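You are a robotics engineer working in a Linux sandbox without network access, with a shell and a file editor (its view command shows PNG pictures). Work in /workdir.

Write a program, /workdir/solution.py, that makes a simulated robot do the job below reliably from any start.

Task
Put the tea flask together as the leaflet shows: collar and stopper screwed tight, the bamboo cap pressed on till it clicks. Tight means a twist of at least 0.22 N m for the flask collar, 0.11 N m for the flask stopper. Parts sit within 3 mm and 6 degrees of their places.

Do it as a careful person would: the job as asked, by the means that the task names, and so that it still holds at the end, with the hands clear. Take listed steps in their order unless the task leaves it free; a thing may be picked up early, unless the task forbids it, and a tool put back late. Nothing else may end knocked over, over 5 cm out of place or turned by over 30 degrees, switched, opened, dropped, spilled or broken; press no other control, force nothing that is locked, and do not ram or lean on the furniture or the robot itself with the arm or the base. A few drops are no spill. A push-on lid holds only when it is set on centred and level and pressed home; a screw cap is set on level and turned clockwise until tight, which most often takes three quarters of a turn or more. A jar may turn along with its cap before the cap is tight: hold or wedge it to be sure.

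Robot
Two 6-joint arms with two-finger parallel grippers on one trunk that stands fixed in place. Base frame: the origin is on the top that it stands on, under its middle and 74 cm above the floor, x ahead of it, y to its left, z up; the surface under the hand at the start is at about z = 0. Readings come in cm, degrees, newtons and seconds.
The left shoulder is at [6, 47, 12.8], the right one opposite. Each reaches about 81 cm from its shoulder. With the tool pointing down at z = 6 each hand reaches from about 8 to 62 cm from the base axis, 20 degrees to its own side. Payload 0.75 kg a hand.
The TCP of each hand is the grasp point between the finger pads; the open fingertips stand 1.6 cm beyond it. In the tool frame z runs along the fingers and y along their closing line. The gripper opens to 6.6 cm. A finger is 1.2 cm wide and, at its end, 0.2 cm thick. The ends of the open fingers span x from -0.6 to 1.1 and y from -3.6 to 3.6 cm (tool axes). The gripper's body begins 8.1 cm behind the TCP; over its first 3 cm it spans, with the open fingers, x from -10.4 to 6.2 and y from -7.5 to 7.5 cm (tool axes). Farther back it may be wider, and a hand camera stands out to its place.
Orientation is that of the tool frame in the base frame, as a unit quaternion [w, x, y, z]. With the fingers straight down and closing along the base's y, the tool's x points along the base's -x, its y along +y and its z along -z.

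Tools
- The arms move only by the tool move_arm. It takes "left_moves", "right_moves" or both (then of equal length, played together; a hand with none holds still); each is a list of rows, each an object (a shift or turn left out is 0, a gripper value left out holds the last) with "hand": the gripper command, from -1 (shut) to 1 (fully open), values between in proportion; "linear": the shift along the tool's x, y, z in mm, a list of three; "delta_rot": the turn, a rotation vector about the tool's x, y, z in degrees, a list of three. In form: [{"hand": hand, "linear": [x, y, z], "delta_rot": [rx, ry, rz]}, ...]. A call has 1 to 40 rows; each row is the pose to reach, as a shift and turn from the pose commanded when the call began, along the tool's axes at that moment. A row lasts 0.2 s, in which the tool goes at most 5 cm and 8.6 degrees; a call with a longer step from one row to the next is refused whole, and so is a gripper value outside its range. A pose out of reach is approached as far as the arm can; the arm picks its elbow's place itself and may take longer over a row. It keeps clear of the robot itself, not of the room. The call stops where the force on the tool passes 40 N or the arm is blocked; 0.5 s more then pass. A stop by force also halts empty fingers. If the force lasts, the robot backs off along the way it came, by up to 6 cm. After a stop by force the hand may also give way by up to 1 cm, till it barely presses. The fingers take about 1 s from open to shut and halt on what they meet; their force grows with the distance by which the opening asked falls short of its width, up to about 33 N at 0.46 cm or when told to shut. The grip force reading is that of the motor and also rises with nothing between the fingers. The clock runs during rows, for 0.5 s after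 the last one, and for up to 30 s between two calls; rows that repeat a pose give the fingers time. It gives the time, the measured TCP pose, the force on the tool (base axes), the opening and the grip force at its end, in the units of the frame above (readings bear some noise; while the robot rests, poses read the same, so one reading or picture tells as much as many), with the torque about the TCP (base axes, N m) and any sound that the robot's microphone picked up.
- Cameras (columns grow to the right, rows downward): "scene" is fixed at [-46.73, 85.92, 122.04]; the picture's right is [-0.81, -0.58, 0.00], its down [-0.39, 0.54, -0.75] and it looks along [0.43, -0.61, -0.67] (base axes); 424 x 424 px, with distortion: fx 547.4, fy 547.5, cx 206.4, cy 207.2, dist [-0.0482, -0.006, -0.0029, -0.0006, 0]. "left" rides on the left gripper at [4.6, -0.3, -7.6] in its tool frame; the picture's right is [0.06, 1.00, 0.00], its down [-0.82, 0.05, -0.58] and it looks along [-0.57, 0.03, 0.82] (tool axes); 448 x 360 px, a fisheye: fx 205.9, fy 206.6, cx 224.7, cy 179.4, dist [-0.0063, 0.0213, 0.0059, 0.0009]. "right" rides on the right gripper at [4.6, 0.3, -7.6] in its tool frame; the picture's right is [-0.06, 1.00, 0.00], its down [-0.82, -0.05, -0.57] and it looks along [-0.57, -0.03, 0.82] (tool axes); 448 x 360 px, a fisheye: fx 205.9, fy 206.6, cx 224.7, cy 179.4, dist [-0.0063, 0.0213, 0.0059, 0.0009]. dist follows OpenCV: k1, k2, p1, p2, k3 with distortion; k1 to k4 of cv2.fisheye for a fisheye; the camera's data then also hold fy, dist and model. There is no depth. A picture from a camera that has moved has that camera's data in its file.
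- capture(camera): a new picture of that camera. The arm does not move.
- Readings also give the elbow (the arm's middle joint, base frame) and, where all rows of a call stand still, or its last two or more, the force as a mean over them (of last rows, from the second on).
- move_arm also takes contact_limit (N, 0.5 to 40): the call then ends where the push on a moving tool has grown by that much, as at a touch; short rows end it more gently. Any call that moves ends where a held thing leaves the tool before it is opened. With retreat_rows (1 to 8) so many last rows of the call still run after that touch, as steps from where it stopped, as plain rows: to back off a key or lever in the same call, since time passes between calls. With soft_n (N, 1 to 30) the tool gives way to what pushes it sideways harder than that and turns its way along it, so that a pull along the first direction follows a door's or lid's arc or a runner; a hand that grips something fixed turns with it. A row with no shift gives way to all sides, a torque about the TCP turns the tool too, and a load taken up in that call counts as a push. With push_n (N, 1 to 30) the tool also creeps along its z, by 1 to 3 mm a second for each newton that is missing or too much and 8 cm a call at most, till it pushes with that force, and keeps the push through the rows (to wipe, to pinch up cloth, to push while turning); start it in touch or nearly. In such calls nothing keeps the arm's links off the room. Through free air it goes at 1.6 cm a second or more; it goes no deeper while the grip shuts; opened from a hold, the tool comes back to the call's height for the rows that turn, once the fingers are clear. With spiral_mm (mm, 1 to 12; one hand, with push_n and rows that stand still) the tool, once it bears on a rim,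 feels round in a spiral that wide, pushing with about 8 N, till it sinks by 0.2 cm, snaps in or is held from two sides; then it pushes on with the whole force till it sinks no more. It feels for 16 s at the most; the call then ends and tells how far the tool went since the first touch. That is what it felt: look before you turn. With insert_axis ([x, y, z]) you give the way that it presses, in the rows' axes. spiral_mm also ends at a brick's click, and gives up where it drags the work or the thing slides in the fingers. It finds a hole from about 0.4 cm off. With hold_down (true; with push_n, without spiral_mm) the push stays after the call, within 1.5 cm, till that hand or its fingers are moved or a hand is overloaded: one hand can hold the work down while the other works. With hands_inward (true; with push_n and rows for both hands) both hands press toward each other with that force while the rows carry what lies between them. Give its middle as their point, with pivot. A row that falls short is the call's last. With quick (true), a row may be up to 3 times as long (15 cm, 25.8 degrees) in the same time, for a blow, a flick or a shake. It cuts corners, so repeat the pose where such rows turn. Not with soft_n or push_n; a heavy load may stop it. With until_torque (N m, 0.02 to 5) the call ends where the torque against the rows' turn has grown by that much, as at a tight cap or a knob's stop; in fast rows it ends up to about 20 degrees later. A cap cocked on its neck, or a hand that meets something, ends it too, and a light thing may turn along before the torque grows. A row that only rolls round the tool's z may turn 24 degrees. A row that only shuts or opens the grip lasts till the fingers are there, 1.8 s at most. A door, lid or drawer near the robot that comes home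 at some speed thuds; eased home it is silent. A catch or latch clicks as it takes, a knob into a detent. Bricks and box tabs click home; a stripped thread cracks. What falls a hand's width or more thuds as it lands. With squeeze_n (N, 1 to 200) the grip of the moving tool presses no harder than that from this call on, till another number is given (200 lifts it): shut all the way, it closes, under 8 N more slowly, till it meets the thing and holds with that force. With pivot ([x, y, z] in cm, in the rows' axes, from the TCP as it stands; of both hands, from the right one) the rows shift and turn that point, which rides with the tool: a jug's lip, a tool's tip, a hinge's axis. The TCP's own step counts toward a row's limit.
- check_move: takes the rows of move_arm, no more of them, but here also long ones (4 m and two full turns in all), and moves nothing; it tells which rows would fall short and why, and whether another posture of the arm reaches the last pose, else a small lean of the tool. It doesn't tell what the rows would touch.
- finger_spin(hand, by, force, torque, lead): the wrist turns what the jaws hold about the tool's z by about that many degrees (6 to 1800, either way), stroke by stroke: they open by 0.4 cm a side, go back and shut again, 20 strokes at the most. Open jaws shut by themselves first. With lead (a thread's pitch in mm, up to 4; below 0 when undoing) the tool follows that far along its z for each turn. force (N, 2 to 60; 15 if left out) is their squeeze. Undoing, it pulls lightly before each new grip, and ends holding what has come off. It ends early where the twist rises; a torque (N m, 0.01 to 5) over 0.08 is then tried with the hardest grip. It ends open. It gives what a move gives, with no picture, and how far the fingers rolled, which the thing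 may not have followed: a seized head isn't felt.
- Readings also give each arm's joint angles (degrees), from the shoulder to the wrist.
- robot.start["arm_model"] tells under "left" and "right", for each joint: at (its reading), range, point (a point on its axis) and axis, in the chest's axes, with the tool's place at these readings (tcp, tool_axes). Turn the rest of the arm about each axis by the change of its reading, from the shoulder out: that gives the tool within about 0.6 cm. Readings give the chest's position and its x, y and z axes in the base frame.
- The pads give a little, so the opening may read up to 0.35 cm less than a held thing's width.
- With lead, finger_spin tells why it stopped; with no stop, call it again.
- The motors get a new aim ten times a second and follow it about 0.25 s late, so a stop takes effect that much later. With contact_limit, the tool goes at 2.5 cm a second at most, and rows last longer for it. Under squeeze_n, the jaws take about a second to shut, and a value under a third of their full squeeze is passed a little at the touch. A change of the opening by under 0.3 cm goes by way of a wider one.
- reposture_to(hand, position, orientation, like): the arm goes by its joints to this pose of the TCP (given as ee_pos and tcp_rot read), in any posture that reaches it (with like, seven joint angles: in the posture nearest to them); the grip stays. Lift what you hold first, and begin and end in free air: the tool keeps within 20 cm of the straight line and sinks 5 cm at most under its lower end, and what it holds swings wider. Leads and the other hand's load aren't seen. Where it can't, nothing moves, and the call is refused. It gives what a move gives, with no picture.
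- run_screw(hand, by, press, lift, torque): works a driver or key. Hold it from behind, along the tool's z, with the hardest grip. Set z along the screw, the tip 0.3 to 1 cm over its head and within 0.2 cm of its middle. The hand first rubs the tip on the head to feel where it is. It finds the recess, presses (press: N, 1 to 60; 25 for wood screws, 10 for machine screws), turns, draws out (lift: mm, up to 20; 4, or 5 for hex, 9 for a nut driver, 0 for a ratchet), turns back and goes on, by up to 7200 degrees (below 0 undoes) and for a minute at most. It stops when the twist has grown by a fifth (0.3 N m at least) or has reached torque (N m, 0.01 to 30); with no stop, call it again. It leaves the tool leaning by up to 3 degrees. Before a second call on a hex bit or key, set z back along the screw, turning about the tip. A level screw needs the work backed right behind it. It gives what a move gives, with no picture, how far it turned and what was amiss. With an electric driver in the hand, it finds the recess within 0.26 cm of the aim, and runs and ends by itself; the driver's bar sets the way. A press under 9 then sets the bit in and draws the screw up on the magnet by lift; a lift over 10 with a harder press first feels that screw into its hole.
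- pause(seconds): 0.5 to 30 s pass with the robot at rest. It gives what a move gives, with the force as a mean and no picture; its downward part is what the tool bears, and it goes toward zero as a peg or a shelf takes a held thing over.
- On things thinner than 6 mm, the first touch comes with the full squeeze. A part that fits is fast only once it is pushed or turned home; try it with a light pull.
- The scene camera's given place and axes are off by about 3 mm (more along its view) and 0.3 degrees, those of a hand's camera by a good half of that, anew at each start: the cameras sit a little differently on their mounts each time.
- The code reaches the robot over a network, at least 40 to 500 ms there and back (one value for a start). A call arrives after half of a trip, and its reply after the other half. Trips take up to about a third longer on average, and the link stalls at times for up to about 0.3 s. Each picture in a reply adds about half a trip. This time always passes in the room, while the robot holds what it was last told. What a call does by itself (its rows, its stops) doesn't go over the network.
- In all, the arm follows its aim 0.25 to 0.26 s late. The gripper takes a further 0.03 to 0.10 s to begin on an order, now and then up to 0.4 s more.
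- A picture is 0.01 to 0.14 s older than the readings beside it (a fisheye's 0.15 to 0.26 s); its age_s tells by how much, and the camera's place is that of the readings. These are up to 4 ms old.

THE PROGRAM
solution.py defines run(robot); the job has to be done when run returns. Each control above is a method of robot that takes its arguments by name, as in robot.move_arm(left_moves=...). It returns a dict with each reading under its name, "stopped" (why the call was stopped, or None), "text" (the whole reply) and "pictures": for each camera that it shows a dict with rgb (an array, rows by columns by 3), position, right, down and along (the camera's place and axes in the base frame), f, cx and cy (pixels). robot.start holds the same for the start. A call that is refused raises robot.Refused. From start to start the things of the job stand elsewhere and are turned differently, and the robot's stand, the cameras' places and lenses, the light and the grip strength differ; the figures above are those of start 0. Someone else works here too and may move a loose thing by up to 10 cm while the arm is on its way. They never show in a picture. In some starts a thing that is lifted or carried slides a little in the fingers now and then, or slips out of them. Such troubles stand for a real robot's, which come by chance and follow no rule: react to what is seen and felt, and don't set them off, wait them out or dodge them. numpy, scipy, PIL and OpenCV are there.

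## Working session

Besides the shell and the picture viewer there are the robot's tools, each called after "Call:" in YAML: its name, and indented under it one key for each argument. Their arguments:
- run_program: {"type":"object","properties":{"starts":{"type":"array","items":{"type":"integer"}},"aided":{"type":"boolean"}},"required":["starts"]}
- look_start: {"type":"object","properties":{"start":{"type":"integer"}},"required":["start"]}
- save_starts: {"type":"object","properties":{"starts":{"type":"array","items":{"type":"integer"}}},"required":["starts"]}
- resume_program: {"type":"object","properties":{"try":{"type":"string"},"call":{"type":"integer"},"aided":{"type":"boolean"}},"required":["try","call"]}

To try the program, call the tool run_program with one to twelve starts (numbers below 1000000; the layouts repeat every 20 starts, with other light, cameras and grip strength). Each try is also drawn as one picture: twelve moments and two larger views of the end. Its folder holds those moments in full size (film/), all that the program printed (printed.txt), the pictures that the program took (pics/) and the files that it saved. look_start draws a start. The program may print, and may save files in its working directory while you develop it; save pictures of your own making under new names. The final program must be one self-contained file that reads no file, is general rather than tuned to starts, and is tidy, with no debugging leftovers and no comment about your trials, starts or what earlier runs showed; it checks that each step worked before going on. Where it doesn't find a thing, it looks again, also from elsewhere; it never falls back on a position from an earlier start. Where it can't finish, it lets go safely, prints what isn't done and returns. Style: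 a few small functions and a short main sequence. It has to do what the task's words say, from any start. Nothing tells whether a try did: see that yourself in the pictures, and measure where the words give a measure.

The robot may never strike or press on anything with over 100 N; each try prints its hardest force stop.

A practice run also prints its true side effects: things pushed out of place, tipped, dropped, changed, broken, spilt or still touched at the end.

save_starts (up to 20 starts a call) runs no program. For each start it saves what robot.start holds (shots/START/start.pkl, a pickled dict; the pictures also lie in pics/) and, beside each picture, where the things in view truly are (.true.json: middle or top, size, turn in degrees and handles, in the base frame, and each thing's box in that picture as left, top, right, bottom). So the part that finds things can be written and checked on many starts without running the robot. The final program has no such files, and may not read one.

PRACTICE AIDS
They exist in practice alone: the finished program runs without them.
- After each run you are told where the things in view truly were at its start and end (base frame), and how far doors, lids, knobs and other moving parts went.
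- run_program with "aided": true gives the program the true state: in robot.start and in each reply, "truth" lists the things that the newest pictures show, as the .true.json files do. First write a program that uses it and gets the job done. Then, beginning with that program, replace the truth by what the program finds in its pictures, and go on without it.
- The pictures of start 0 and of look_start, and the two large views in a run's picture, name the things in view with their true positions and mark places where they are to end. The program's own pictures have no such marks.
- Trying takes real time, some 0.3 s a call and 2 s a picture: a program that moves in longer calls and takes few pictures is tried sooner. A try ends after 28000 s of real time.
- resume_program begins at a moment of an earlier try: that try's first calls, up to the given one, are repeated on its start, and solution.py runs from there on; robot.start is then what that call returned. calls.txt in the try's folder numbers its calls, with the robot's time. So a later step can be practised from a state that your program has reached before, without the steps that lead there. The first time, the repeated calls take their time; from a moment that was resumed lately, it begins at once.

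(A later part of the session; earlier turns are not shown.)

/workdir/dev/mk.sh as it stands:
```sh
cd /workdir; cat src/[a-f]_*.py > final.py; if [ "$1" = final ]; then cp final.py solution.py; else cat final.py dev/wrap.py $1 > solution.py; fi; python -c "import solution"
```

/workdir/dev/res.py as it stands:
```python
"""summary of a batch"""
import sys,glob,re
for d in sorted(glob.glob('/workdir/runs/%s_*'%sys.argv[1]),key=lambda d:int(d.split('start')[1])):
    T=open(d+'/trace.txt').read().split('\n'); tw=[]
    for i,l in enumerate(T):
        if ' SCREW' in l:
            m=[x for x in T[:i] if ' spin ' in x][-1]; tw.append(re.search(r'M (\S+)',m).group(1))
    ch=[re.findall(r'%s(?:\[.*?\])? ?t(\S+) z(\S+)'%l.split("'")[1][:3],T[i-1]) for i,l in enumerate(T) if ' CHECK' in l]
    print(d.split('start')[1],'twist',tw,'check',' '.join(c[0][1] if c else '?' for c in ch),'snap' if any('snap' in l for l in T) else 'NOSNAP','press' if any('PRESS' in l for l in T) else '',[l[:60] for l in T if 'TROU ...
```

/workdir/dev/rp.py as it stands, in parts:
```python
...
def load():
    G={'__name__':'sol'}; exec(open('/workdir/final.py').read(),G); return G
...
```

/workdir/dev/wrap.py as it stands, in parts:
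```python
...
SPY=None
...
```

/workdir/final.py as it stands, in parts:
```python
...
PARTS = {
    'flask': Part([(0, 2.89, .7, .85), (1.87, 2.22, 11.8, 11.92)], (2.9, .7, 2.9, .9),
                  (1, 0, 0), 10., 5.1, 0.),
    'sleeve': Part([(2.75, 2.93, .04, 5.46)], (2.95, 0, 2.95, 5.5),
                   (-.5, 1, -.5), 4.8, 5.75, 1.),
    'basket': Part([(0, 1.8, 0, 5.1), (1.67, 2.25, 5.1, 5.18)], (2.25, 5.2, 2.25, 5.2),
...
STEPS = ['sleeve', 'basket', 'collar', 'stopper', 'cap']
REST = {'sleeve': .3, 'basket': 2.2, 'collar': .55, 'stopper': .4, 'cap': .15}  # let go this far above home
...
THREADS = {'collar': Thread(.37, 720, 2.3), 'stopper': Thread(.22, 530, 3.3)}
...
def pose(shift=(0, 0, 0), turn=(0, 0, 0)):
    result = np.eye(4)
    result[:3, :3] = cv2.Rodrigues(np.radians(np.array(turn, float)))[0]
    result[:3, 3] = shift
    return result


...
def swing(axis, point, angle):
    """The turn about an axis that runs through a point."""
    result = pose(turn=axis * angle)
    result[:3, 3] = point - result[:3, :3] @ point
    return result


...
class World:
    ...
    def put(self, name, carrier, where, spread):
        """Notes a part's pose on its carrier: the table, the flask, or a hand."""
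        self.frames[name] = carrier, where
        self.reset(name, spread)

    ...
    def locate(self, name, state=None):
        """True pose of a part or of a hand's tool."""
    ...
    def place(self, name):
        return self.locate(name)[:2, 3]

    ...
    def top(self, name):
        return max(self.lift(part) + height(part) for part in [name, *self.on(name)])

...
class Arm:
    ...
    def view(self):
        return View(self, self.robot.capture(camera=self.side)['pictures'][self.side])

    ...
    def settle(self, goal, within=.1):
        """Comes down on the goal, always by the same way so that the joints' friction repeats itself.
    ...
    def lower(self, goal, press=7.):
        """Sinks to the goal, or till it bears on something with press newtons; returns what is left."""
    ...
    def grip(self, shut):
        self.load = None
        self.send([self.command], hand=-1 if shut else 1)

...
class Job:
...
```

Call:
run_program:
  starts: [220,221,222,223,224,225,226,227,228,229,230,231]

```text
start 220: the program ran to its end; ended at 630 s after 420 calls; force stops 0; side effects: none; picture: runs/028_start220/film.png
truly, at the start (base frame, cm): glass flask middle [21.0, 9.6, 6.0], turned 135.0 degrees; grip sleeve middle [17.0, -2.8, 2.8], turned 36.0 degrees; leaf basket middle [27.7, -7.0, 2.7], turned 118.0 degrees; flask collar middle [38.7, 8.4, 1.5], turned -30.0 degrees; flask stopper middle [32.6, -18.0, 1.2], turned 54.0 degrees; bamboo flask cap middle [14.5, -17.3, 1.7], turned -179.0 degrees; tea flask leaflet middle [48.2, -22.8, 13.3], turned -94.0 degrees; dark wedge middle [31.1, 26.0, 1.9], turned -100.0 degrees; long mould wall middle [40.0, 30.5, 3.6], turned -93.0 degrees; press block middle [23.0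, 32.0, 3.1], turned -96.0 degrees; short mould wall middle [32.0, 35.0, 1.8], turned -10.0 degrees
truly, at the end (base frame, cm): glass flask middle [23.5, 1.4, 6.0], turned 133.0 degrees; grip sleeve middle [23.6, 1.4, 3.8], turned -141.0 degrees; leaf basket middle [23.5, 1.4, 9.5], turned -150.0 degrees; flask collar middle [23.5, 1.4, 12.2], turned -65.0 degrees; flask stopper middle [23.5, 1.4, 13.9], turned -118.0 degrees; bamboo flask cap middle [23.5, 1.4, 14.2], turned 159.0 degrees; press block middle [23.0, 32.0, 3.1], turned -96.0 degrees; dark wedge middle [31.1, 26.0, 1.9], turned -100.0 degrees; short mould wall middle [32.0, 35.0, 1.8], turned -10.0 degrees; long mould wall middle [40.0, 30.5, 3.6], turned -93.0 degrees; tea flask leaflet middle [48.2, -22.8, 13.3], turned -94.0 degrees; iron mould bed middle [31.0, 51.0, 1.9], turned -90.0 degrees
Mounting the cap: the cap is not where it was
real 570

start 221: the program ran to its end; ended at 637 s after 392 calls; force stops 0; side effects: none; picture: runs/028_start221/film.png
truly, at the start (base frame, cm): glass flask middle [19.3, -14.1, 6.0], turned -177.0 degrees; grip sleeve middle [24.1, -4.1, 2.8], turned 118.0 degrees; leaf basket middle [31.7, -27.6, 2.7], turned 70.0 degrees; flask collar middle [13.1, 16.9, 1.5], turned -177.0 degrees; flask stopper middle [15.5, -6.0, 1.2], turned 22.0 degrees; bamboo flask cap middle [33.3, 13.0, 1.7], turned 157.0 degrees; long mould wall middle [40.0, 50.5, 3.6], turned -93.0 degrees; dark wedge middle [31.2, 46.0, 1.9], turned -100.0 degrees; short mould wall middle [32.0, 55.0, 1.8], turned -10.0 degrees; press block middle [23.0, 52.0, 3.1], turned -96.0 degrees; brick mould leaflet middle [59.4, 71.0, 13.3], turned -90.0 degrees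; iron mould bed middle [31.0, 71.0, 1.9], turned -90.0 degrees; steel lock bar middle [42.5, 73.0, 0.5], turned -2.0 degrees; tea flask leaflet middle [55.8, -8.2, 13.3], turned -93.0 degrees
truly, at the end (base frame, cm): glass flask middle [19.5, 3.1, 6.0], turned -169.0 degrees; grip sleeve middle [19.5, 3.0, 3.8], turned -154.0 degrees; flask collar middle [19.5, 3.1, 12.2], turned 180.0 degrees; bamboo flask cap middle [19.5, 3.1, 14.2], turned 136.0 degrees; dark wedge middle [31.2, 46.0, 1.9], turned -100.0 degrees; press block middle [23.0, 52.0, 3.1], turned -96.0 degrees; short mould wall middle [32.0, 55.0, 1.8], turned -10.0 degrees; long mould wall middle [40.0, 50.5, 3.6], turned -93.0 degrees
real 596

start 222: the program ran to its end; ended at 722 s after 411 calls; force stops 0; side effects: none; picture: runs/028_start222/film.png
truly, at the start (base frame, cm): glass flask middle [23.8, 8.4, 6.0], turned 57.0 degrees; grip sleeve middle [7.0, 15.4, 2.8], turned 31.0 degrees; leaf basket middle [35.6, -3.9, 2.7], turned -149.0 degrees; flask collar middle [40.0, 22.9, 1.5], turned -157.0 degrees; flask stopper middle [23.1, -17.1, 1.2], turned -137.0 degrees; bamboo flask cap middle [26.2, -4.1, 1.7], turned 166.0 degrees; tea flask leaflet middle [56.0, -6.2, 13.3], turned -94.0 degrees; dark wedge middle [31.2, 46.0, 1.9], turned -100.0 degrees; long mould wall middle [40.0, 50.5, 3.6], turned -93.0 degrees
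truly, at the end (base frame, cm): glass flask middle [19.0, 2.9, 6.0], turned 48.0 degrees; grip sleeve middle [19.0, 2.9, 3.8], turned 46.0 degrees; leaf basket middle [18.9, 2.8, 9.5], turned -133.0 degrees; flask collar middle [19.0, 2.9, 12.2], turned 155.0 degrees; bamboo flask cap middle [19.0, 2.9, 14.3], turned 41.0 degrees; dark wedge middle [31.2, 46.0, 1.9], turned -100.0 degrees; short mould wall middle [32.0, 55.0, 1.8], turned -10.0 degrees; long mould wall middle [40.0, 50.5, 3.6], turned -93.0 degrees
real 666

start 223: the program ran to its end; ended at 763 s after 489 calls; force stops 0; side effects: none; picture: runs/028_start223/film.png
truly, at the start (base frame, cm): glass flask middle [28.4, -5.4, 6.0], turned 42.0 degrees; grip sleeve middle [36.8, 26.7, 2.8], turned -46.0 degrees; leaf basket middle [29.2, -26.5, 2.7], turned -71.0 degrees; flask collar middle [20.6, 11.2, 1.5], turned -91.0 degrees; flask stopper middle [38.0, -3.6, 1.2], turned 161.0 degrees; bamboo flask cap middle [24.0, 20.7, 1.7], turned -14.0 degrees; tea flask leaflet middle [52.1, -6.8, 13.3], turned -89.0 degrees
truly, at the end (base frame, cm): glass flask middle [23.2, -1.6, 6.0], turned 46.0 degrees; grip sleeve middle [23.2, -1.6, 3.8], turned -84.0 degrees; leaf basket middle [23.2, -1.5, 9.5], turned -48.0 degrees; flask collar middle [23.2, -1.6, 12.2], turned -112.0 degrees; bamboo flask cap middle [23.2, -1.6, 14.2], turned -30.0 degrees; dark wedge middle [31.2, 46.0, 1.9], turned -100.0 degrees; press block middle [23.0, 52.0, 3.1], turned -96.0 degrees; short mould wall middle [32.0, 55.0, 1.8], turned -10.0 degrees; long mould wall middle [40.0, 50.5, 3.6], turned -93.0 degrees
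Mounting the collar: the collar is stuck 0.5 cm above its seat
real 714

start 224: the program ran to its end; ended at 669 s after 409 calls; force stops 0; side effects: none; picture: runs/028_start224/film.png
truly, at the start (base frame, cm): glass flask middle [16.7, 16.6, 6.0], turned -119.0 degrees; grip sleeve middle [22.7, 6.8, 2.8], turned -92.0 degrees; leaf basket middle [31.6, -6.9, 2.7], turned 133.0 degrees; flask collar middle [41.5, 26.2, 1.5], turned 175.0 degrees; flask stopper middle [31.6, 4.9, 1.2], turned -98.0 degrees; bamboo flask cap middle [21.0, -8.9, 1.7], turned -104.0 degrees; dark wedge middle [31.2, 46.0, 1.9], turned -100.0 degrees; tea flask leaflet middle [53.0, -13.7, 13.3], turned -72.0 degrees; long mould wall middle [40.0, 50.5, 3.6], turned -93.0 degrees; press block middle [23.0, 52.0, 3.1], turned -96.0 degrees; short mould wall middle [32.0, 55.0, 1.8], turned -10.0 degrees
truly, at the end (base frame, cm): glass flask middle [17.1, -1.8, 6.0], turned -133.0 degrees; grip sleeve middle [17.1, -1.8, 3.8], turned -28.0 degrees; leaf basket middle [17.0, -1.8, 9.5], turned 150.0 degrees; flask collar middle [17.1, -1.8, 12.2], turned 111.0 degrees; flask stopper middle [17.1, -1.8, 13.9], turned 146.0 degrees; bamboo flask cap middle [17.1, -1.8, 14.2], turned -33.0 degrees; dark wedge middle [31.2, 46.0, 1.9], turned -100.0 degrees; press block middle [23.0, 52.0, 3.1], turned -96.0 degrees; short mould wall middle [32.0, 55.0, 1.8], turned -10.0 degrees; long mould wall middle [40.0, 50.5, 3.6], turned -93.0 degrees
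real 606

start 225: the program ran to its end; ended at 656 s after 409 calls; force stops 0; side effects: none; picture: runs/028_start225/film.png
truly, at the start (base frame, cm): glass flask middle [11.3, -10.9, 6.0], turned 118.0 degrees; grip sleeve middle [4.0, 13.5, 2.8], turned 136.0 degrees; leaf basket middle [16.6, 22.5, 2.7], turned 48.0 degrees; flask collar middle [22.1, 16.1, 1.5], turned -125.0 degrees; flask stopper middle [31.4, 17.9, 1.2], turned 148.0 degrees; bamboo flask cap middle [14.3, 9.8, 1.7], turned 173.0 degrees; tea flask leaflet middle [42.5, -3.1, 13.3], turned -126.0 degrees; dark wedge middle [54.5, 45.8, 1.9], turned -145.0 degrees; long mould wall middle [64.0, 42.8, 3.6], turned -138.0 degrees; press block middle [53.0, 55.9, 3.1], turned -141.0 degrees; short mould wall middle [61.5, 51.6, 1.8], turned -55.0 degrees
truly, at the end (base frame, cm): glass flask middle [17.6, -3.3, 6.0], turned 109.0 degrees; grip sleeve middle [17.6, -3.2, 3.8], turned -160.0 degrees; leaf basket middle [17.6, -3.4, 9.5], turned 33.0 degrees; flask collar middle [17.6, -3.3, 12.2], turned -119.0 degrees; bamboo flask cap middle [17.6, -3.3, 14.2], turned 174.0 degrees; tea flask leaflet middle [42.5, -3.1, 13.3], turned -126.0 degrees
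real 590

start 226: the program ran to its end; ended at 690 s after 433 calls; force stops 0; side effects: none; picture: runs/028_start226/film.png
truly, at the start (base frame, cm): glass flask middle [22.8, -16.7, 6.0], turned 66.0 degrees; grip sleeve middle [14.0, 15.1, 2.8], turned 157.0 degrees; leaf basket middle [19.3, -3.0, 2.7], turned -27.0 degrees; flask collar middle [31.6, 15.4, 1.5], turned -92.0 degrees; flask stopper middle [34.3, -6.9, 1.2], turned -105.0 degrees; bamboo flask cap middle [26.7, 5.6, 1.7], turned -131.0 degrees; long mould wall middle [35.0, 55.5, 3.6], turned -93.0 degrees; dark wedge middle [26.2, 51.0, 1.9], turned -100.0 degrees; short mould wall middle [27.0, 60.0, 1.8], turned -10.0 degrees; press block middle [18.0, 57.0, 3.1], turned -96.0 degrees; iron mould bed middle [26.0, 76.0, 1.9], turned -90.0 degrees; brick mould leaflet middle [54.4, 76.0, 13.3], turned -90.0 degrees; steel lock bar middle [37.5, 78.0, 0.5], turned -2.0 degrees
truly, at the end (base frame, cm): glass flask middle [17.6, 0.9, 6.0], turned 97.0 degrees; grip sleeve middle [17.6, 0.9, 3.8], turned 78.0 degrees; flask collar middle [17.6, 0.9, 12.2], turned -126.0 degrees; bamboo flask cap middle [17.6, 0.9, 14.2], turned -32.0 degrees; dark wedge middle [26.2, 51.0, 1.9], turned -100.0 degrees; press block middle [18.0, 57.0, 3.1], turned -96.0 degrees; long mould wall middle [35.0, 55.5, 3.6], turned -93.0 degrees; short mould wall middle [27.0, 60.0, 1.8], turned -10.0 degrees
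real 607

start 227: the program ran to its end; ended at 604 s after 387 calls; force stops 0; side effects: none; picture: runs/028_start227/film.png
truly, at the start (base frame, cm): glass flask middle [19.1, -29.6, 6.0], turned 26.0 degrees; grip sleeve middle [23.3, 19.8, 2.8], turned -64.0 degrees; leaf basket middle [33.0, -18.4, 2.7], turned 16.0 degrees; flask collar middle [37.7, 26.2, 1.5], turned -121.0 degrees; flask stopper middle [32.2, -8.9, 1.2], turned 18.0 degrees; bamboo flask cap middle [30.6, 8.9, 1.7], turned -143.0 degrees; long mould wall middle [40.0, 50.5, 3.6], turned -93.0 degrees; dark wedge middle [31.2, 46.0, 1.9], turned -100.0 degrees; short mould wall middle [32.0, 55.0, 1.8], turned -10.0 degrees; press block middle [23.0, 52.0, 3.1], turned -96.0 degrees; brick mould leaflet middle [59.4, 71.0, 13.3], turned -90.0 degrees; iron mould bed middle [31.0, 71.0, 1.9], turned -90.0 degrees; steel lock bar middle [42.5, 73.0, 0.5], turned -2.0 degrees
truly, at the end (base frame, cm): glass flask middle [18.8, -2.9, 6.0], turned 47.0 degrees; grip sleeve middle [18.8, -2.9, 3.8], turned -83.0 degrees; leaf basket middle [18.8, -3.0, 9.5], turned 41.0 degrees; flask collar middle [18.8, -2.9, 12.2], turned -173.0 degrees; bamboo flask cap middle [18.8, -2.9, 14.2], turned -161.0 degrees; dark wedge middle [31.2, 46.0, 1.9], turned -100.0 degrees; press block middle [23.0, 52.0, 3.1], turned -96.0 degrees; short mould wall middle [32.0, 55.0, 1.8], turned -10.0 degrees; long mould wall middle [40.0, 50.5, 3.6], turned -93.0 degrees
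real 572

start 228: the program ran to its end; ended at 620 s after 386 calls; force stops 0; side effects: none; picture: runs/028_start228/film.png
truly, at the start (base frame, cm): glass flask middle [22.1, -7.1, 6.0], turned -67.0 degrees; grip sleeve middle [24.5, 24.6, 2.8], turned 29.0 degrees; leaf basket middle [25.5, 9.7, 2.7], turned 160.0 degrees; flask collar middle [39.0, 4.7, 1.5], turned 80.0 degrees; flask stopper middle [27.6, -20.1, 1.2], turned -104.0 degrees; bamboo flask cap middle [36.5, -8.1, 1.7], turned -62.0 degrees; tea flask leaflet middle [55.1, 10.5, 13.3], turned -88.0 degrees
truly, at the end (base frame, cm): glass flask middle [18.5, -3.0, 6.0], turned -65.0 degrees; grip sleeve middle [18.6, -3.1, 3.8], turned 2.0 degrees; leaf basket middle [18.5, -3.0, 9.5], turned 144.0 degrees; flask collar middle [18.5, -3.0, 12.2], turned -52.0 degrees; bamboo flask cap middle [18.5, -3.0, 14.2], turned -39.0 degrees
real 572

start 229: the program ran to its end; ended at 542 s after 386 calls; force stops 0; side effects: none; picture: runs/028_start229/film.png
truly, at the start (base frame, cm): glass flask middle [7.9, -14.6, 6.0], turned 47.0 degrees; grip sleeve middle [20.5, -9.6, 2.8], turned -49.0 degrees; leaf basket middle [34.1, -6.6, 2.7], turned 1.0 degrees; flask collar middle [18.1, 12.4, 1.5], turned 82.0 degrees; flask stopper middle [19.6, 1.5, 1.2], turned 58.0 degrees; bamboo flask cap middle [32.7, 13.6, 1.7], turned -1.0 degrees; long mould wall middle [40.0, 50.5, 3.6], turned -93.0 degrees; dark wedge middle [31.1, 46.0, 1.9], turned -100.0 degrees; short mould wall middle [32.0, 55.0, 1.8], turned -10.0 degrees; press block middle [23.0, 52.0, 3.1], turned -96.0 degrees; brick mould leaflet middle [59.3, 71.0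, 13.3], turned -90.0 degrees; iron mould bed middle [31.0, 71.0, 1.9], turned -90.0 degrees; steel lock bar middle [42.5, 73.0, 0.5], turned -2.0 degrees
truly, at the end (base frame, cm): glass flask middle [28.5, 0.2, 6.0], turned 31.0 degrees; grip sleeve middle [28.5, 0.3, 3.8], turned -102.0 degrees; leaf basket middle [28.4, 0.2, 9.5], turned 69.0 degrees; flask collar middle [28.5, 0.2, 12.2], turned 78.0 degrees; bamboo flask cap middle [28.5, 0.2, 14.2], turned -7.0 degrees; dark wedge middle [31.1, 46.0, 1.9], turned -100.0 degrees; press block middle [23.0, 52.0, 3.1], turned -96.0 degrees; short mould wall middle [32.0, 55.0, 1.8], turned -10.0 degrees; long mould wall middle [40.0, 50.5, 3.6], turned -93.0 degrees
real 505

start 230: the program ran to its end; ended at 654 s after 406 calls; force stops 0; side effects: none; picture: runs/028_start230/film.png
truly, at the start (base frame, cm): glass flask middle [29.3, 0.5, 6.0], turned 32.0 degrees; grip sleeve middle [17.1, 8.2, 2.8], turned 139.0 degrees; leaf basket middle [20.3, -16.7, 2.7], turned -45.0 degrees; flask collar middle [16.3, -2.7, 1.5], turned -100.0 degrees; flask stopper middle [38.3, -11.1, 1.2], turned -83.0 degrees; bamboo flask cap middle [29.2, -14.4, 1.7], turned -27.0 degrees; tea flask leaflet middle [53.9, -5.9, 13.3], turned -91.0 degrees
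truly, at the end (base frame, cm): glass flask middle [27.4, 0.0, 6.0], turned 30.0 degrees; grip sleeve middle [27.4, 0.1, 3.8], turned 147.0 degrees; leaf basket middle [27.4, 0.0, 9.5], turned -32.0 degrees; flask collar middle [27.4, 0.0, 12.2], turned -120.0 degrees; bamboo flask cap middle [27.4, 0.0, 14.2], turned -15.0 degrees
real 612

start 231: the program ran to its end; ended at 603 s after 389 calls; force stops 0; side effects: none; picture: runs/028_start231/film.png
truly, at the start (base frame, cm): glass flask middle [20.4, -4.3, 6.0], turned 59.0 degrees; grip sleeve middle [23.9, 20.6, 2.8], turned -117.0 degrees; leaf basket middle [39.6, -17.7, 2.7], turned 109.0 degrees; flask collar middle [20.9, 9.9, 1.5], turned -141.0 degrees; flask stopper middle [24.1, -16.7, 1.2], turned -6.0 degrees; bamboo flask cap middle [30.2, 9.7, 1.7], turned -90.0 degrees; long mould wall middle [40.0, 50.5, 3.6], turned -93.0 degrees; dark wedge middle [31.2, 46.0, 1.9], turned -100.0 degrees; short mould wall middle [32.0, 55.0, 1.8], turned -10.0 degrees; press block middle [23.0, 52.0, 3.1], turned -96.0 degrees; brick mould leaflet middle [59.4, 71.0, 13.3], turned -90.0 degrees; iron mould bed middle [31.0, 71.0, 1.9], turned -90.0 degrees; steel lock bar middle [42.5, 73.0, 0.5], turned -2.0 degrees; tea flask leaflet middle [56.8, -3.3, 13.3], turned -96.0 degrees
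truly, at the end (base frame, cm): glass flask middle [18.7, -2.9, 6.0], turned 65.0 degrees; grip sleeve middle [18.8, -3.0, 3.8], turned -133.0 degrees; leaf basket middle [18.7, -2.9, 9.5], turned 140.0 degrees; flask collar middle [18.7, -2.9, 12.2], turned -114.0 degrees; bamboo flask cap middle [18.7, -2.9, 14.2], turned -108.0 degrees; dark wedge middle [31.2, 46.0, 1.9], turned -100.0 degrees; press block middle [23.0, 52.0, 3.1], turned -96.0 degrees; short mould wall middle [32.0, 55.0, 1.8], turned -10.0 degrees; long mould wall middle [40.0, 50.5, 3.6], turned -93.0 degrees
real 560
```

```bash
cd /workdir/dev && python res.py 028; python scr.py 028
```

```text
220 twist ['0.46', '0.39'] check 1.17 7.01 10.74 12.72 12.26 snap  ['365 TROUBLE in pick the cap is not where it was']
221 twist ['0.45', '0.34'] check 1.14 7.08 10.67 12.64 12.37 snap  []
222 twist ['0.46', '0.33'] check 1.11 6.96 10.58 12.65 12.38 snap  []
223 twist ['0.48', '0.23'] check 1.19 6.88 10.74 12.74 12.38 snap  ['180 TROUBLE in set_on the collar is stuck 0.5 cm above its s']
224 twist ['0.71', '0.23'] check 1.15 6.94 10.66 12.66 12.33 snap  []
225 twist ['0.54', '0.24'] check 1.14 6.94 10.71 12.69 12.29 snap press []
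226 twist ['0.66', '0.50'] check 1.10 6.92 10.76 12.70 12.41 snap press []
227 twist ['0.62', '0.25'] check 1.15 6.89 10.56 12.68 12.28 snap  []
228 twist ['0.58', '0.25'] check 1.16 6.97 10.78 12.69 12.40 snap  []
229 twist ['0.38', '0.24'] check 1.15 6.94 10.66 12.68 12.31 snap  []
230 twist ['0.74', '0.23'] check 1.19 6.94 10.78 12.75 12.37 snap  []
231 twist ['0.48', '0.30'] check 1.13 6.95 10.64 12.64 12.37 snap  []
028_start220 col 323+323+88+6=740 M0.45/0.46  | sto 323+231+6=560 M0.26/0.39 16.51(+0.43+0.11) 16.35(+0.35+0.19) 16.09(+0.38+0.09)
028_start221 col 323+323+85+6=737 M0.42/0.45  | sto 323+214+9=546 M0.26/0.34 16.86(+0.45+0.46) 15.86(-0.04-0.30) 16.22(+0.22+0.22)
028_start222 col 323+323+88+9=743 M0.41/0.46  | sto 323+223+6=552 M0.25/0.34 16.11(-0.31-0.29) 16.26(+0.10+0.10) 15.75(-0.16-0.25)
028_start223 col 323+247+164+6=740 M0.49/0.48  | sto 323+211+6=540 M0.28/0.23 16.47(+0.28+0.07) 15.93(-0.22-0.23) 16.01(+0.04+0.01)
028_start224 col 323+323+85+0+10+6=747 M0.44/0.63/0.71  | sto 323+214+6=543 M0.23/0.24 16.70(+0.30+0.30) 16.33(+0.20+0.17) 15.99(+0.07-0.01)
028_start225 col 323+323+88+12=746 M0.44/0.54  | sto 323+211+6=540 M0.23/0.24 16.73(+0.54+0.33) 15.75(-0.15-0.41) 15.61(-0.25-0.39)
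028_start226 col 323+323+88+6=740 M0.56/0.66  | sto 323+223+6=552 M0.26/0.50 16.42(+0.04+0.02) 16.23(+0.07+0.07) 16.05(+0.15+0.05)
028_start227 col 323+323+19+69+6=740 M0.51/0.62  | sto 323+194+17+9=543 M0.23/0.25 16.23(-0.01-0.17) 15.68(-0.34-0.48) 15.81(-0.34-0.40) 16.18(+0.01-0.02)
028_start228 col 323+323+88+6=740 M0.55/0.58  | sto 323+211+9=543 M0.24/0.25 16.45(+0.15+0.05) 16.31(+0.21+0.15) 16.21(+0.22+0.21)
028_start229 col 323+323+88+6=740 M0.52/0.38  | sto 323+225+6=554 M0.26/0.24 16.47(+0.08+0.07) 16.54(+0.43+0.38) 16.25(+0.44+0.25)
028_start230 col 323+323+88+6=740 M0.57/0.74  | sto 323+228+6=557 M0.28/0.25 16.32(-0.12-0.08) 16.40(+0.29+0.24) 16.14(+0.15+0.14)
028_start231 col 323+323+88+6=740 M0.44/0.48  | sto 304+230+12=546 M0.23/0.30 16.04(-0.28-0.36) 15.83(-0.34-0.34) 15.94(-0.03-0.06)
```

```bash
cd /workdir && grep -n -B22 -A25 "TROUBLE" runs/028_start223/trace.txt | cut -c1-220 | head -90; ls runs/028_start223
```

```text
94-158   side ['sleeve'] 0.96 [0.4  0.3  0.15]
95-159       learn [-0.13  0.02 -0.06 -0.    0.    0.  ]
96-160       learn [ 0.03  0.05  0.08 -0.    0.    0.  ]
97-162   grip r 4.78 [22.95 -1.26  8.63]
98-162 HOLD [] 11 calls t=266
99-163   see l [10, 33, 96, 42] fla[22.5 -1.6] sle t0.4 z1.21 bas t0.4 z6.95 col t2.0 z13.82
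100-164       learn [ 0.11 -0.35  0.78 -0.75 -0.6  -0.46]
101-165       learn [ 0.    0.35 -0.05  0.06  0.19  0.32]
102-166       learn [-0.06  0.08  0.5  -0.6  -0.13  0.37]
103-167       learn [ 0.07  0.05  0.49 -0.66 -0.2  -0.2 ]
104-168       learn [ 0.14  0.17  0.04  0.07  0.04 -0.14]
105-168   settle l 5 [22.66 -1.58 15.28] miss [ 0.14  0.17  0.04  0.07  0.04 -0.14] lag [-0.01  0.18  1.89]
106-169   see l [42, 43] sle t0.4 z1.21 col t0.9 z12.92
107-170       learn [-0.08 -0.09 -0.11  0.08  0.02 -0.11]
108-171       learn [-0.1  -0.07 -0.26  0.32 -0.08  0.28]
109-172       learn [ 0.12 -0.03 -0.01  0.1   0.03 -0.09]
110-173       learn [-0.15 -0.09 -0.01  0.33  0.09  0.  ]
111-174       learn [ 0.05  0.07 -0.73  0.66  0.09 -0.07]
112-174   settle l 5 [22.68 -1.59 15.3 ] miss [ 0.05  0.07 -0.73  0.66  0.09 -0.07] lag [-0.18 -0.03  0.78]
113-175   see l [33, 44] sle t0.4 z1.21 col t0.6 z13.72
114-175 BRING ['collar'] 28 calls t=290
115-180   lower l 5 [22.67 -1.6  12.21] miss [ 0.04  0.06 -1.98  0.53  0.26  0.15] F [2.8, -11.2, 17.4]
116:180 TROUBLE in set_on the collar is stuck 0.5 cm above its seat
117-181   route [[22.7, -1.6, 16.4], [27.3, 2.2, 16.4], [32.0, 6.0, 16.4]]
118-183       learn [ 0.52  0.27  0.18 -0.33 -0.31  1.2 ]
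119-184       learn [-0.47 -0.39  0.22 -0.24  0.08 -1.13]
120-185   settle l 3 [32.17  6.    3.81] miss [-0.15 -0.14  0.1  -0.09 -0.09 -0.09] lag [ 0.04 -0.13  0.4 ]
121-189   lower l 4 [32.17  6.    0.31] miss [-0.    0.18 -2.08  0.44  0.17  0.28] F [0.0, -0.3, 14.6]
122-190 SET_DOWN [] 9 calls t=313
123-196 LET_GO [] 16 calls t=329
124-210   see l [16, 59, 96, 66] fla[22.7 -1.4] sle t0.4 z1.19 bas t0.3 z6.89 cap[23.4 20.7]
125-210   see l [60, 96, 60, 62, 66] sle t0.4 z1.20 bas t0.2 z6.87 col[32.1  5.9] sto[37.2 -3.7] cap[23.4 20.8]
126-210   see l [37, 38, 61, 62, 66] sle t0.4 z1.20 bas t0.1 z6.88 col[32.2  5.9] sto[37.2 -3.6] cap[23.4 20.8]
127-210   see r [13, 58, 96, 64] fla[22.7 -1.4] sle t0.4 z1.20 bas t0.1 z6.91 cap[23.4 20.8]
128-210   see r [56, 96, 63, 51, 65] sle t0.4 z1.20 bas t0.1 z6.92 col[32.2  5.9] sto[37.2 -3.6] cap[23.4 20.8]
129-210   see r [37, 30, 63, 62, 66] sle t0.5 z1.20 bas t0.1 z6.93 col[32.2  5.9] sto[37.3 -3.6] cap[23.4 20.9]
130-210 SURVEY ['collar'] 14 calls t=353
131-210 station collar [22.7  -1.29] 2.0
132-212   see l [37, 39, 48, 35] sle t0.5 z1.20 bas t0.1 z6.93 col[32.2  5.9] cap[23.4 20.9]
133-214       learn [ 0.68  0.71 -0.18  0.11 -0.12  1.49]
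134-215       learn [-0.74 -0.82  0.34 -0.15 -0.11 -1.26]
135-216       learn [-0.19  0.17 -0.29  0.28  0.34 -0.35]
136-217       learn [-0.02 -0.16  0.08 -0.3  -0.07  0.16]
137-218   settle l 5 [32.2   5.92  5.4 ] miss [ 0.11  0.   -0.04 -0.14 -0.06  0.14] lag [-0.22 -0.23  0.35]
138-219   see l [61] col[32.1  5.8]
139-225   lower l 6 [32.08  5.85  2.3 ] miss [ 0.04 -0.06  0.08  0.06 -0.05 -0.15] F [2.2, -2.6, 3.3]
140-226   grip l 5.28 [32.06  5.95  2.18]
141-226 PICK ['collar'] 16 calls t=392
calls.txt
film
film.png
log.pkl
pics
printed.txt
solution.py
trace.txt
```

```bash
cd /workdir/dev && cat scr.py; cat > tw.py <<'EOF'
import sys,glob,pickle,numpy as np
for b in sys.argv[1:]:
  for d in sorted(glob.glob(f'../runs/{b}_start*')):
    try: log,_=pickle.load(open(d+'/log.pkl','rb'))
    except Exception as e: print(d,e); continue
    seq=[]
    for i,c in enumerate(log):
        if c['name']!='move_arm' or 'left_ee_pos' not in c['r']: continue
        for side in('left','right'):
            rows=c['k'].get(side+'_moves')
            if not rows: continue
            r=rows[-1]; w=c['r'][side+'_gripper_width']
            if np.allclose(r['linear'],0,atol=.01) and abs(r['delta_rot'][2])>1 and np.allclose(r['delta_rot'][:2],0,atol=.01) and w<6:
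                seq.append((i,'col' if w>4.5 else 'sto',round(r['delta_rot'][2]),c['r'][side+'_wrist_torque'][2]))
    o=[]
    for n in('col','sto'):
        s=[x for x in seq if x[1]==n and x[2]>0]
        if not s: continue
        free=np.array([x[3] for x in s if x[2]==19])
        fine=[x[3] for x in s if x[2]==3]
        o.append('%s free med %.2f p90 %.2f | peak %.2f rise %.2f'%(n,np.median(free),np.percentile(free,90),max(x[3] for x in s),max(x[3] for x in s)-np.median(free)))
    print(d.split('/')[-1],' || '.join(o))
EOF
python tw.py 028 026 024
```

```text
"""per screw: total turn and grip heights"""
import pickle,glob,re,sys,numpy as np
for b in sys.argv[1:]:
  for d in sorted(glob.glob('../runs/%s_*'%b)):
    L=pickle.load(open(d+'/log.pkl','rb'))[0]; T=open(d+'/trace.txt').read().split('\n'); out=[]
    for l in T:
        m=re.match(r"(\d+) SCREW \['(\w+)'\] (\d+)",l)
        if m:
            i,n=int(m[1]),int(m[3]); tot=[]; gz=[]; mx=[]
            for j in range(i-n+1,i+1):
                k=L[j]['k']; s='left' if 'left_moves' in k else 'right'; r=L[j]['r']
                if s+'_moves' not in k: continue
                if k[s+'_moves'][-1].get('hand')==-1: tot.append(0); mx.append(0)
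                a=k[s+'_moves'][-1]['delta_rot'][2]
                if 2.5<a<20 and r[s+'_gripper_width']<6: tot[-1]+=a; mx[-1]=max(mx[-1],r[s+'_wrist_torque'][2])
            for a,c in zip(T,T[1:]):
                g=re.match(r'(\d+)\s+grip \w \S+ \[(.*)\]',c)
                if g and i-n<int(g[1])<=i:
                    z=float(g[2].split()[2]); q=re.search(r'settle .*?\[(.*?)\] miss \[(.*?)\]',a)
                    gz.append('%.2f'%z+('(%+.2f%+.2f)'%(-float(q[2].split()[2]),z-float(q[1].split()[2])) if q else ''))
            out.append('%s %s=%.0f M%s %s'%(m[2][:3],'+'.join('%.0f'%t for t in tot),sum(tot),'/'.join('%.2f'%x for x in mx if x>.2),' '.join(gz) if m[2]=='stopper' else ''))
    print(d.split('/')[-1],' | '.join(out))
028_start220 col free med 0.04 p90 0.08 | peak 0.46 rise 0.42 || sto free med 0.03 p90 0.07 | peak 0.39 rise 0.36
028_start221 col free med 0.04 p90 0.08 | peak 0.45 rise 0.41 || sto free med 0.02 p90 0.04 | peak 0.34 rise 0.32
028_start222 col free med 0.05 p90 0.08 | peak 0.46 rise 0.41 || sto free med 0.03 p90 0.07 | peak 0.34 rise 0.31
028_start223 col free med 0.04 p90 0.08 | peak 0.49 rise 0.45 || sto free med 0.02 p90 0.05 | peak 0.28 rise 0.26
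028_start224 col free med 0.04 p90 0.06 | peak 0.71 rise 0.67 || sto free med 0.03 p90 0.05 | peak 0.24 rise 0.21
028_start225 col free med 0.05 p90 0.07 | peak 0.54 rise 0.49 || sto free med 0.03 p90 0.06 | peak 0.24 rise 0.21
028_start226 col free med 0.04 p90 0.07 | peak 0.66 rise 0.62 || sto free med 0.03 p90 0.06 | peak 0.50 rise 0.47
028_start227 col free med 0.06 p90 0.09 | peak 0.62 rise 0.56 || sto free med 0.02 p90 0.05 | peak 0.25 rise 0.23
028_start228 col free med 0.04 p90 0.06 | peak 0.58 rise 0.54 || sto free med 0.03 p90 0.06 | peak 0.25 rise 0.22
028_start229 col free med 0.05 p90 0.07 | peak 0.52 rise 0.47 || sto free med 0.04 p90 0.06 | peak 0.26 rise 0.22
028_start230 col free med 0.04 p90 0.09 | peak 0.74 rise 0.70 || sto free med 0.04 p90 0.06 | peak 0.28 rise 0.24
028_start231 col free med 0.04 p90 0.09 | peak 0.48 rise 0.44 || sto free med 0.04 p90 0.06 | peak 0.30 rise 0.26
026_start201 col free med 0.05 p90 0.08 | peak 0.57 rise 0.52 || sto free med 0.03 p90 0.05 | peak 0.65 rise 0.62
026_start202 col free med 0.04 p90 0.08 | peak 0.46 rise 0.42 || sto free med 0.03 p90 0.05 | peak 0.26 rise 0.23
026_start203 col free med 0.03 p90 0.06 | peak 0.52 rise 0.49 || sto free med 0.03 p90 0.06 | peak 0.29 rise 0.26
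026_start205 col free med 0.05 p90 0.09 | peak 0.50 rise 0.45 || sto free med 0.03 p90 0.05 | peak 0.37 rise 0.34
026_start206 col free med 0.04 p90 0.07 | peak 0.52 rise 0.48 || sto free med 0.03 p90 0.06 | peak 0.27 rise 0.24
026_start208 col free med 0.05 p90 0.08 | peak 0.51 rise 0.46 || sto free med 0.02 p90 0.04 | peak 0.23 rise 0.21
026_start209 col free med 0.04 p90 0.07 | peak 0.61 rise 0.57 || sto free med 0.03 p90 0.06 | peak 0.26 rise 0.23
026_start211 col free med 0.04 p90 0.08 | peak 0.60 rise 0.56 || sto free med 0.03 p90 0.06 | peak 0.25 rise 0.22
026_start212 col free med 0.04 p90 0.07 | peak 0.53 rise 0.49 || sto free med 0.02 p90 0.05 | peak 0.26 rise 0.24
026_start213 col free med 0.04 p90 0.07 | peak 0.61 rise 0.57 || sto free med 0.02 p90 0.05 | peak 0.38 rise 0.36
026_start214 col free med 0.06 p90 0.09 | peak 0.54 rise 0.48 || sto free med 0.04 p90 0.07 | peak 0.24 rise 0.20
026_start215 col free med 0.04 p90 0.08 | peak 0.59 rise 0.55 || sto free med 0.03 p90 0.06 | peak 0.24 rise 0.21
024_start112 col free med 0.03 p90 0.07 | peak 0.53 rise 0.50 || sto free med 0.02 p90 0.06 | peak 0.37 rise 0.35
024_start113 col free med 0.04 p90 0.08 | peak 0.64 rise 0.60 || sto free med 0.02 p90 0.06 | peak 0.27 rise 0.25
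024_start114 col free med 0.06 p90 0.09 | peak 0.49 rise 0.43 || sto free med 0.04 p90 0.06 | peak 0.34 rise 0.30
024_start115 col free med 0.05 p90 0.08 | peak 0.68 rise 0.63 || sto free med 0.03 p90 0.05 | peak 0.44 rise 0.41
024_start116 col free med 0.06 p90 0.09 | peak 0.81 rise 0.75 || sto free med 0.03 p90 0.07 | peak 0.54 rise 0.51
024_start117 col free med 0.04 p90 0.07 | peak 0.52 rise 0.48 || sto free med 0.02 p90 0.05 | peak 0.35 rise 0.33
024_start118 col free med 0.05 p90 0.07 | peak 0.61 rise 0.56 || sto free med 0.04 p90 0.08 | peak 0.52 rise 0.48
024_start119 col free med 0.05 p90 0.08 | peak 0.53 rise 0.48 || sto free med 0.03 p90 0.06 | peak 0.45 rise 0.42
024_start120 col free med 0.05 p90 0.09 | peak 0.56 rise 0.51 || sto free med 0.04 p90 0.07 | peak 0.37 rise 0.33
024_start124 col free med 0.03 p90 0.06 | peak 0.57 rise 0.54 || sto free med 0.01 p90 0.04 | peak 0.24 rise 0.23
024_start127 col free med 0.04 p90 0.07 | peak 0.55 rise 0.51 || sto free med 0.04 p90 0.08 | peak 0.25 rise 0.21
024_start130 col free med 0.06 p90 0.09 | peak 0.75 rise 0.69 || sto free med 0.03 p90 0.07 | peak 0.58 rise 0.55
```

View /workdir/runs/028_start223/film.png

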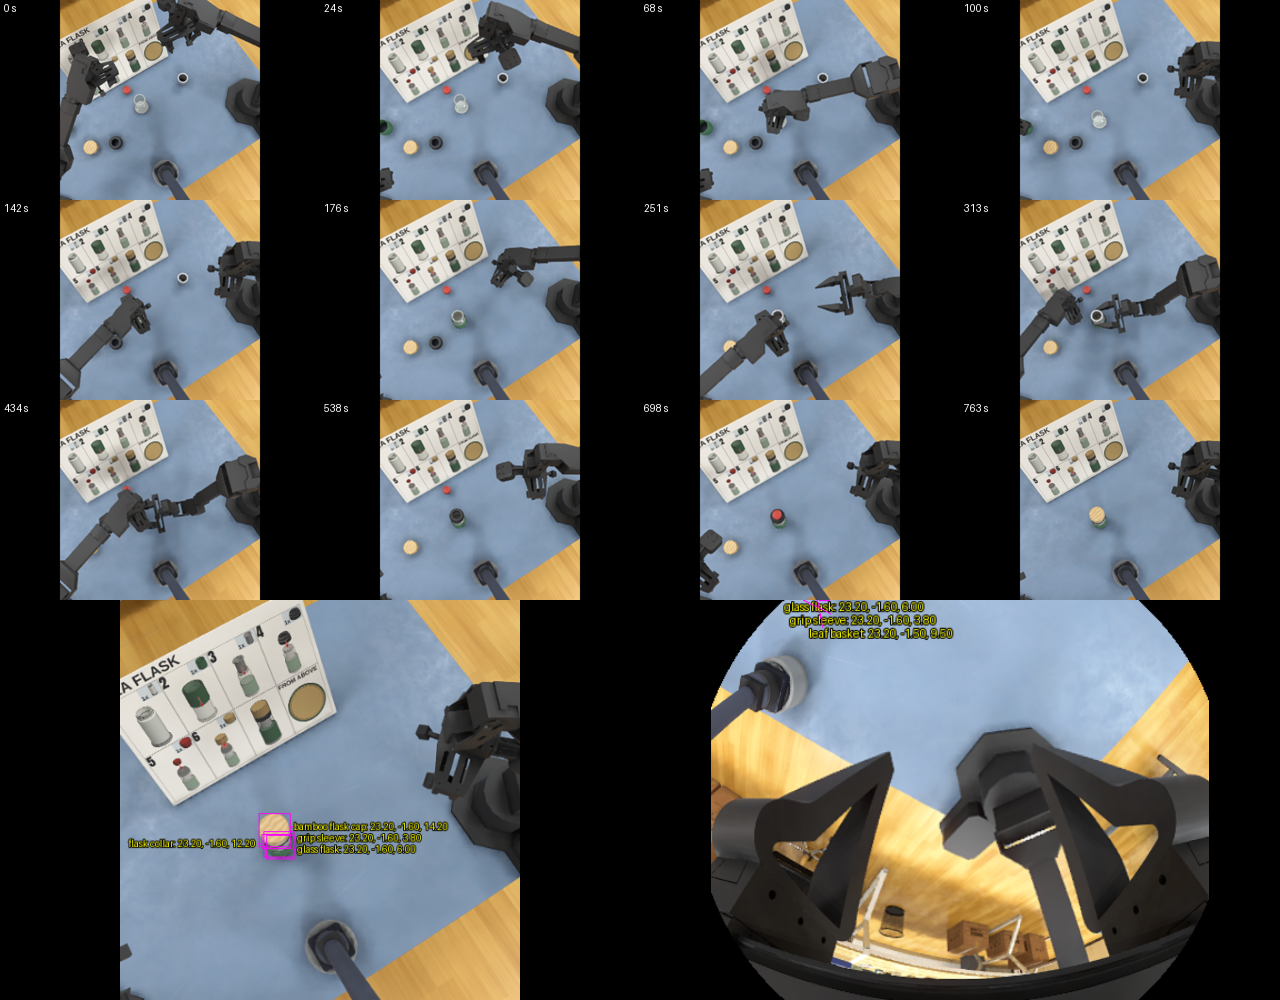

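```bash
cd /workdir && rm -rf src_bak2 && cp -r src src_bak2 && cat dev/h_move.py | head -50; cat > dev/h_cock.py <<'EOF'

# ======== harness: threaded parts are set on askew ========
_set_on=Job.set_on
def set_on(s,arm,name,roll):
    if name not in THREADS or name in s.__dict__.setdefault('did',set()): return _set_on(s,arm,name,roll)
    s.did.add(name)
    k=int(abs(SPY.start['left_ee_pos'][0]*100))%3
    tilt=(6,10,14)[k]
    g=s.goal_for
    def tilted(arm,place,z,roll):
        G=g(arm,place,z,roll); p=np.array([*place,z])
        return swing(G[:3,0],p,tilt)@G
    s.goal_for=tilted
    arm.settle(tilted(arm,s.world.place('flask'),s.world.top('flask')+1.2,roll))
    w=s.world; rest=PARTS[name].home+REST[name]
    arm.lower(tilted(arm,w.place('flask'),rest-1.5,roll))
    print(name,'tilt',tilt,'left %.2f'%(w.locate(name)[2,3]-rest),'true tilt',SPY.T[name]['tilt'])
    del s.goal_for
    w.put(name,'flask',pose((0,0,rest)),(.08,.08,.3,1,1,1e-3))
    arm.grip(False)
    arm.view(); print('  released: tilt',SPY.T[name]['tilt'],SPY.T[name]['centre'],SPY.T['flask']['centre'])
Job.set_on=set_on
_sc=Job.screw
def screw(s,arm,name):
    try: _sc(s,arm,name)
    finally: print('  screwed',name,s.turned[name])
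Job.screw=screw
STEPS.pop()
EOF
sh dev/mk.sh dev/h_cock.py
```

```text
_mount=Job.mount
def mount2(job,name):
    import random
    if not hasattr(job,'when'):
        job.rng=random.Random(int(SPY.start['left_ee_pos'][0]*1000+SPY.start['right_ee_pos'][1]*100)); job.when=job.rng.sample(STEPS[:4],2)
    _mount(job,name)
    if name in job.when:
        job.when.remove(name); w=job.world; old=w.place('flask'); arm=job.arms[w.nearer_arm('flask')]
        for _ in range(200):
            a=job.rng.uniform(0,6.28); p=old+job.rng.uniform(4,10)*np.array([np.cos(a),np.sin(a)])
            if job.room.clear(np.array([[*p,1.]]),['flask'])>5 and stretch(arm.side,p)<53 and norm(p)>13: break
        job.pick(arm,'flask'); job.set_down(arm,p); job.park(arm); w.stand('flask',old)
        print('after',name,old.round(0),'->',p.round(0)); say('HARNESS',p)
Job.mount=mount2
```

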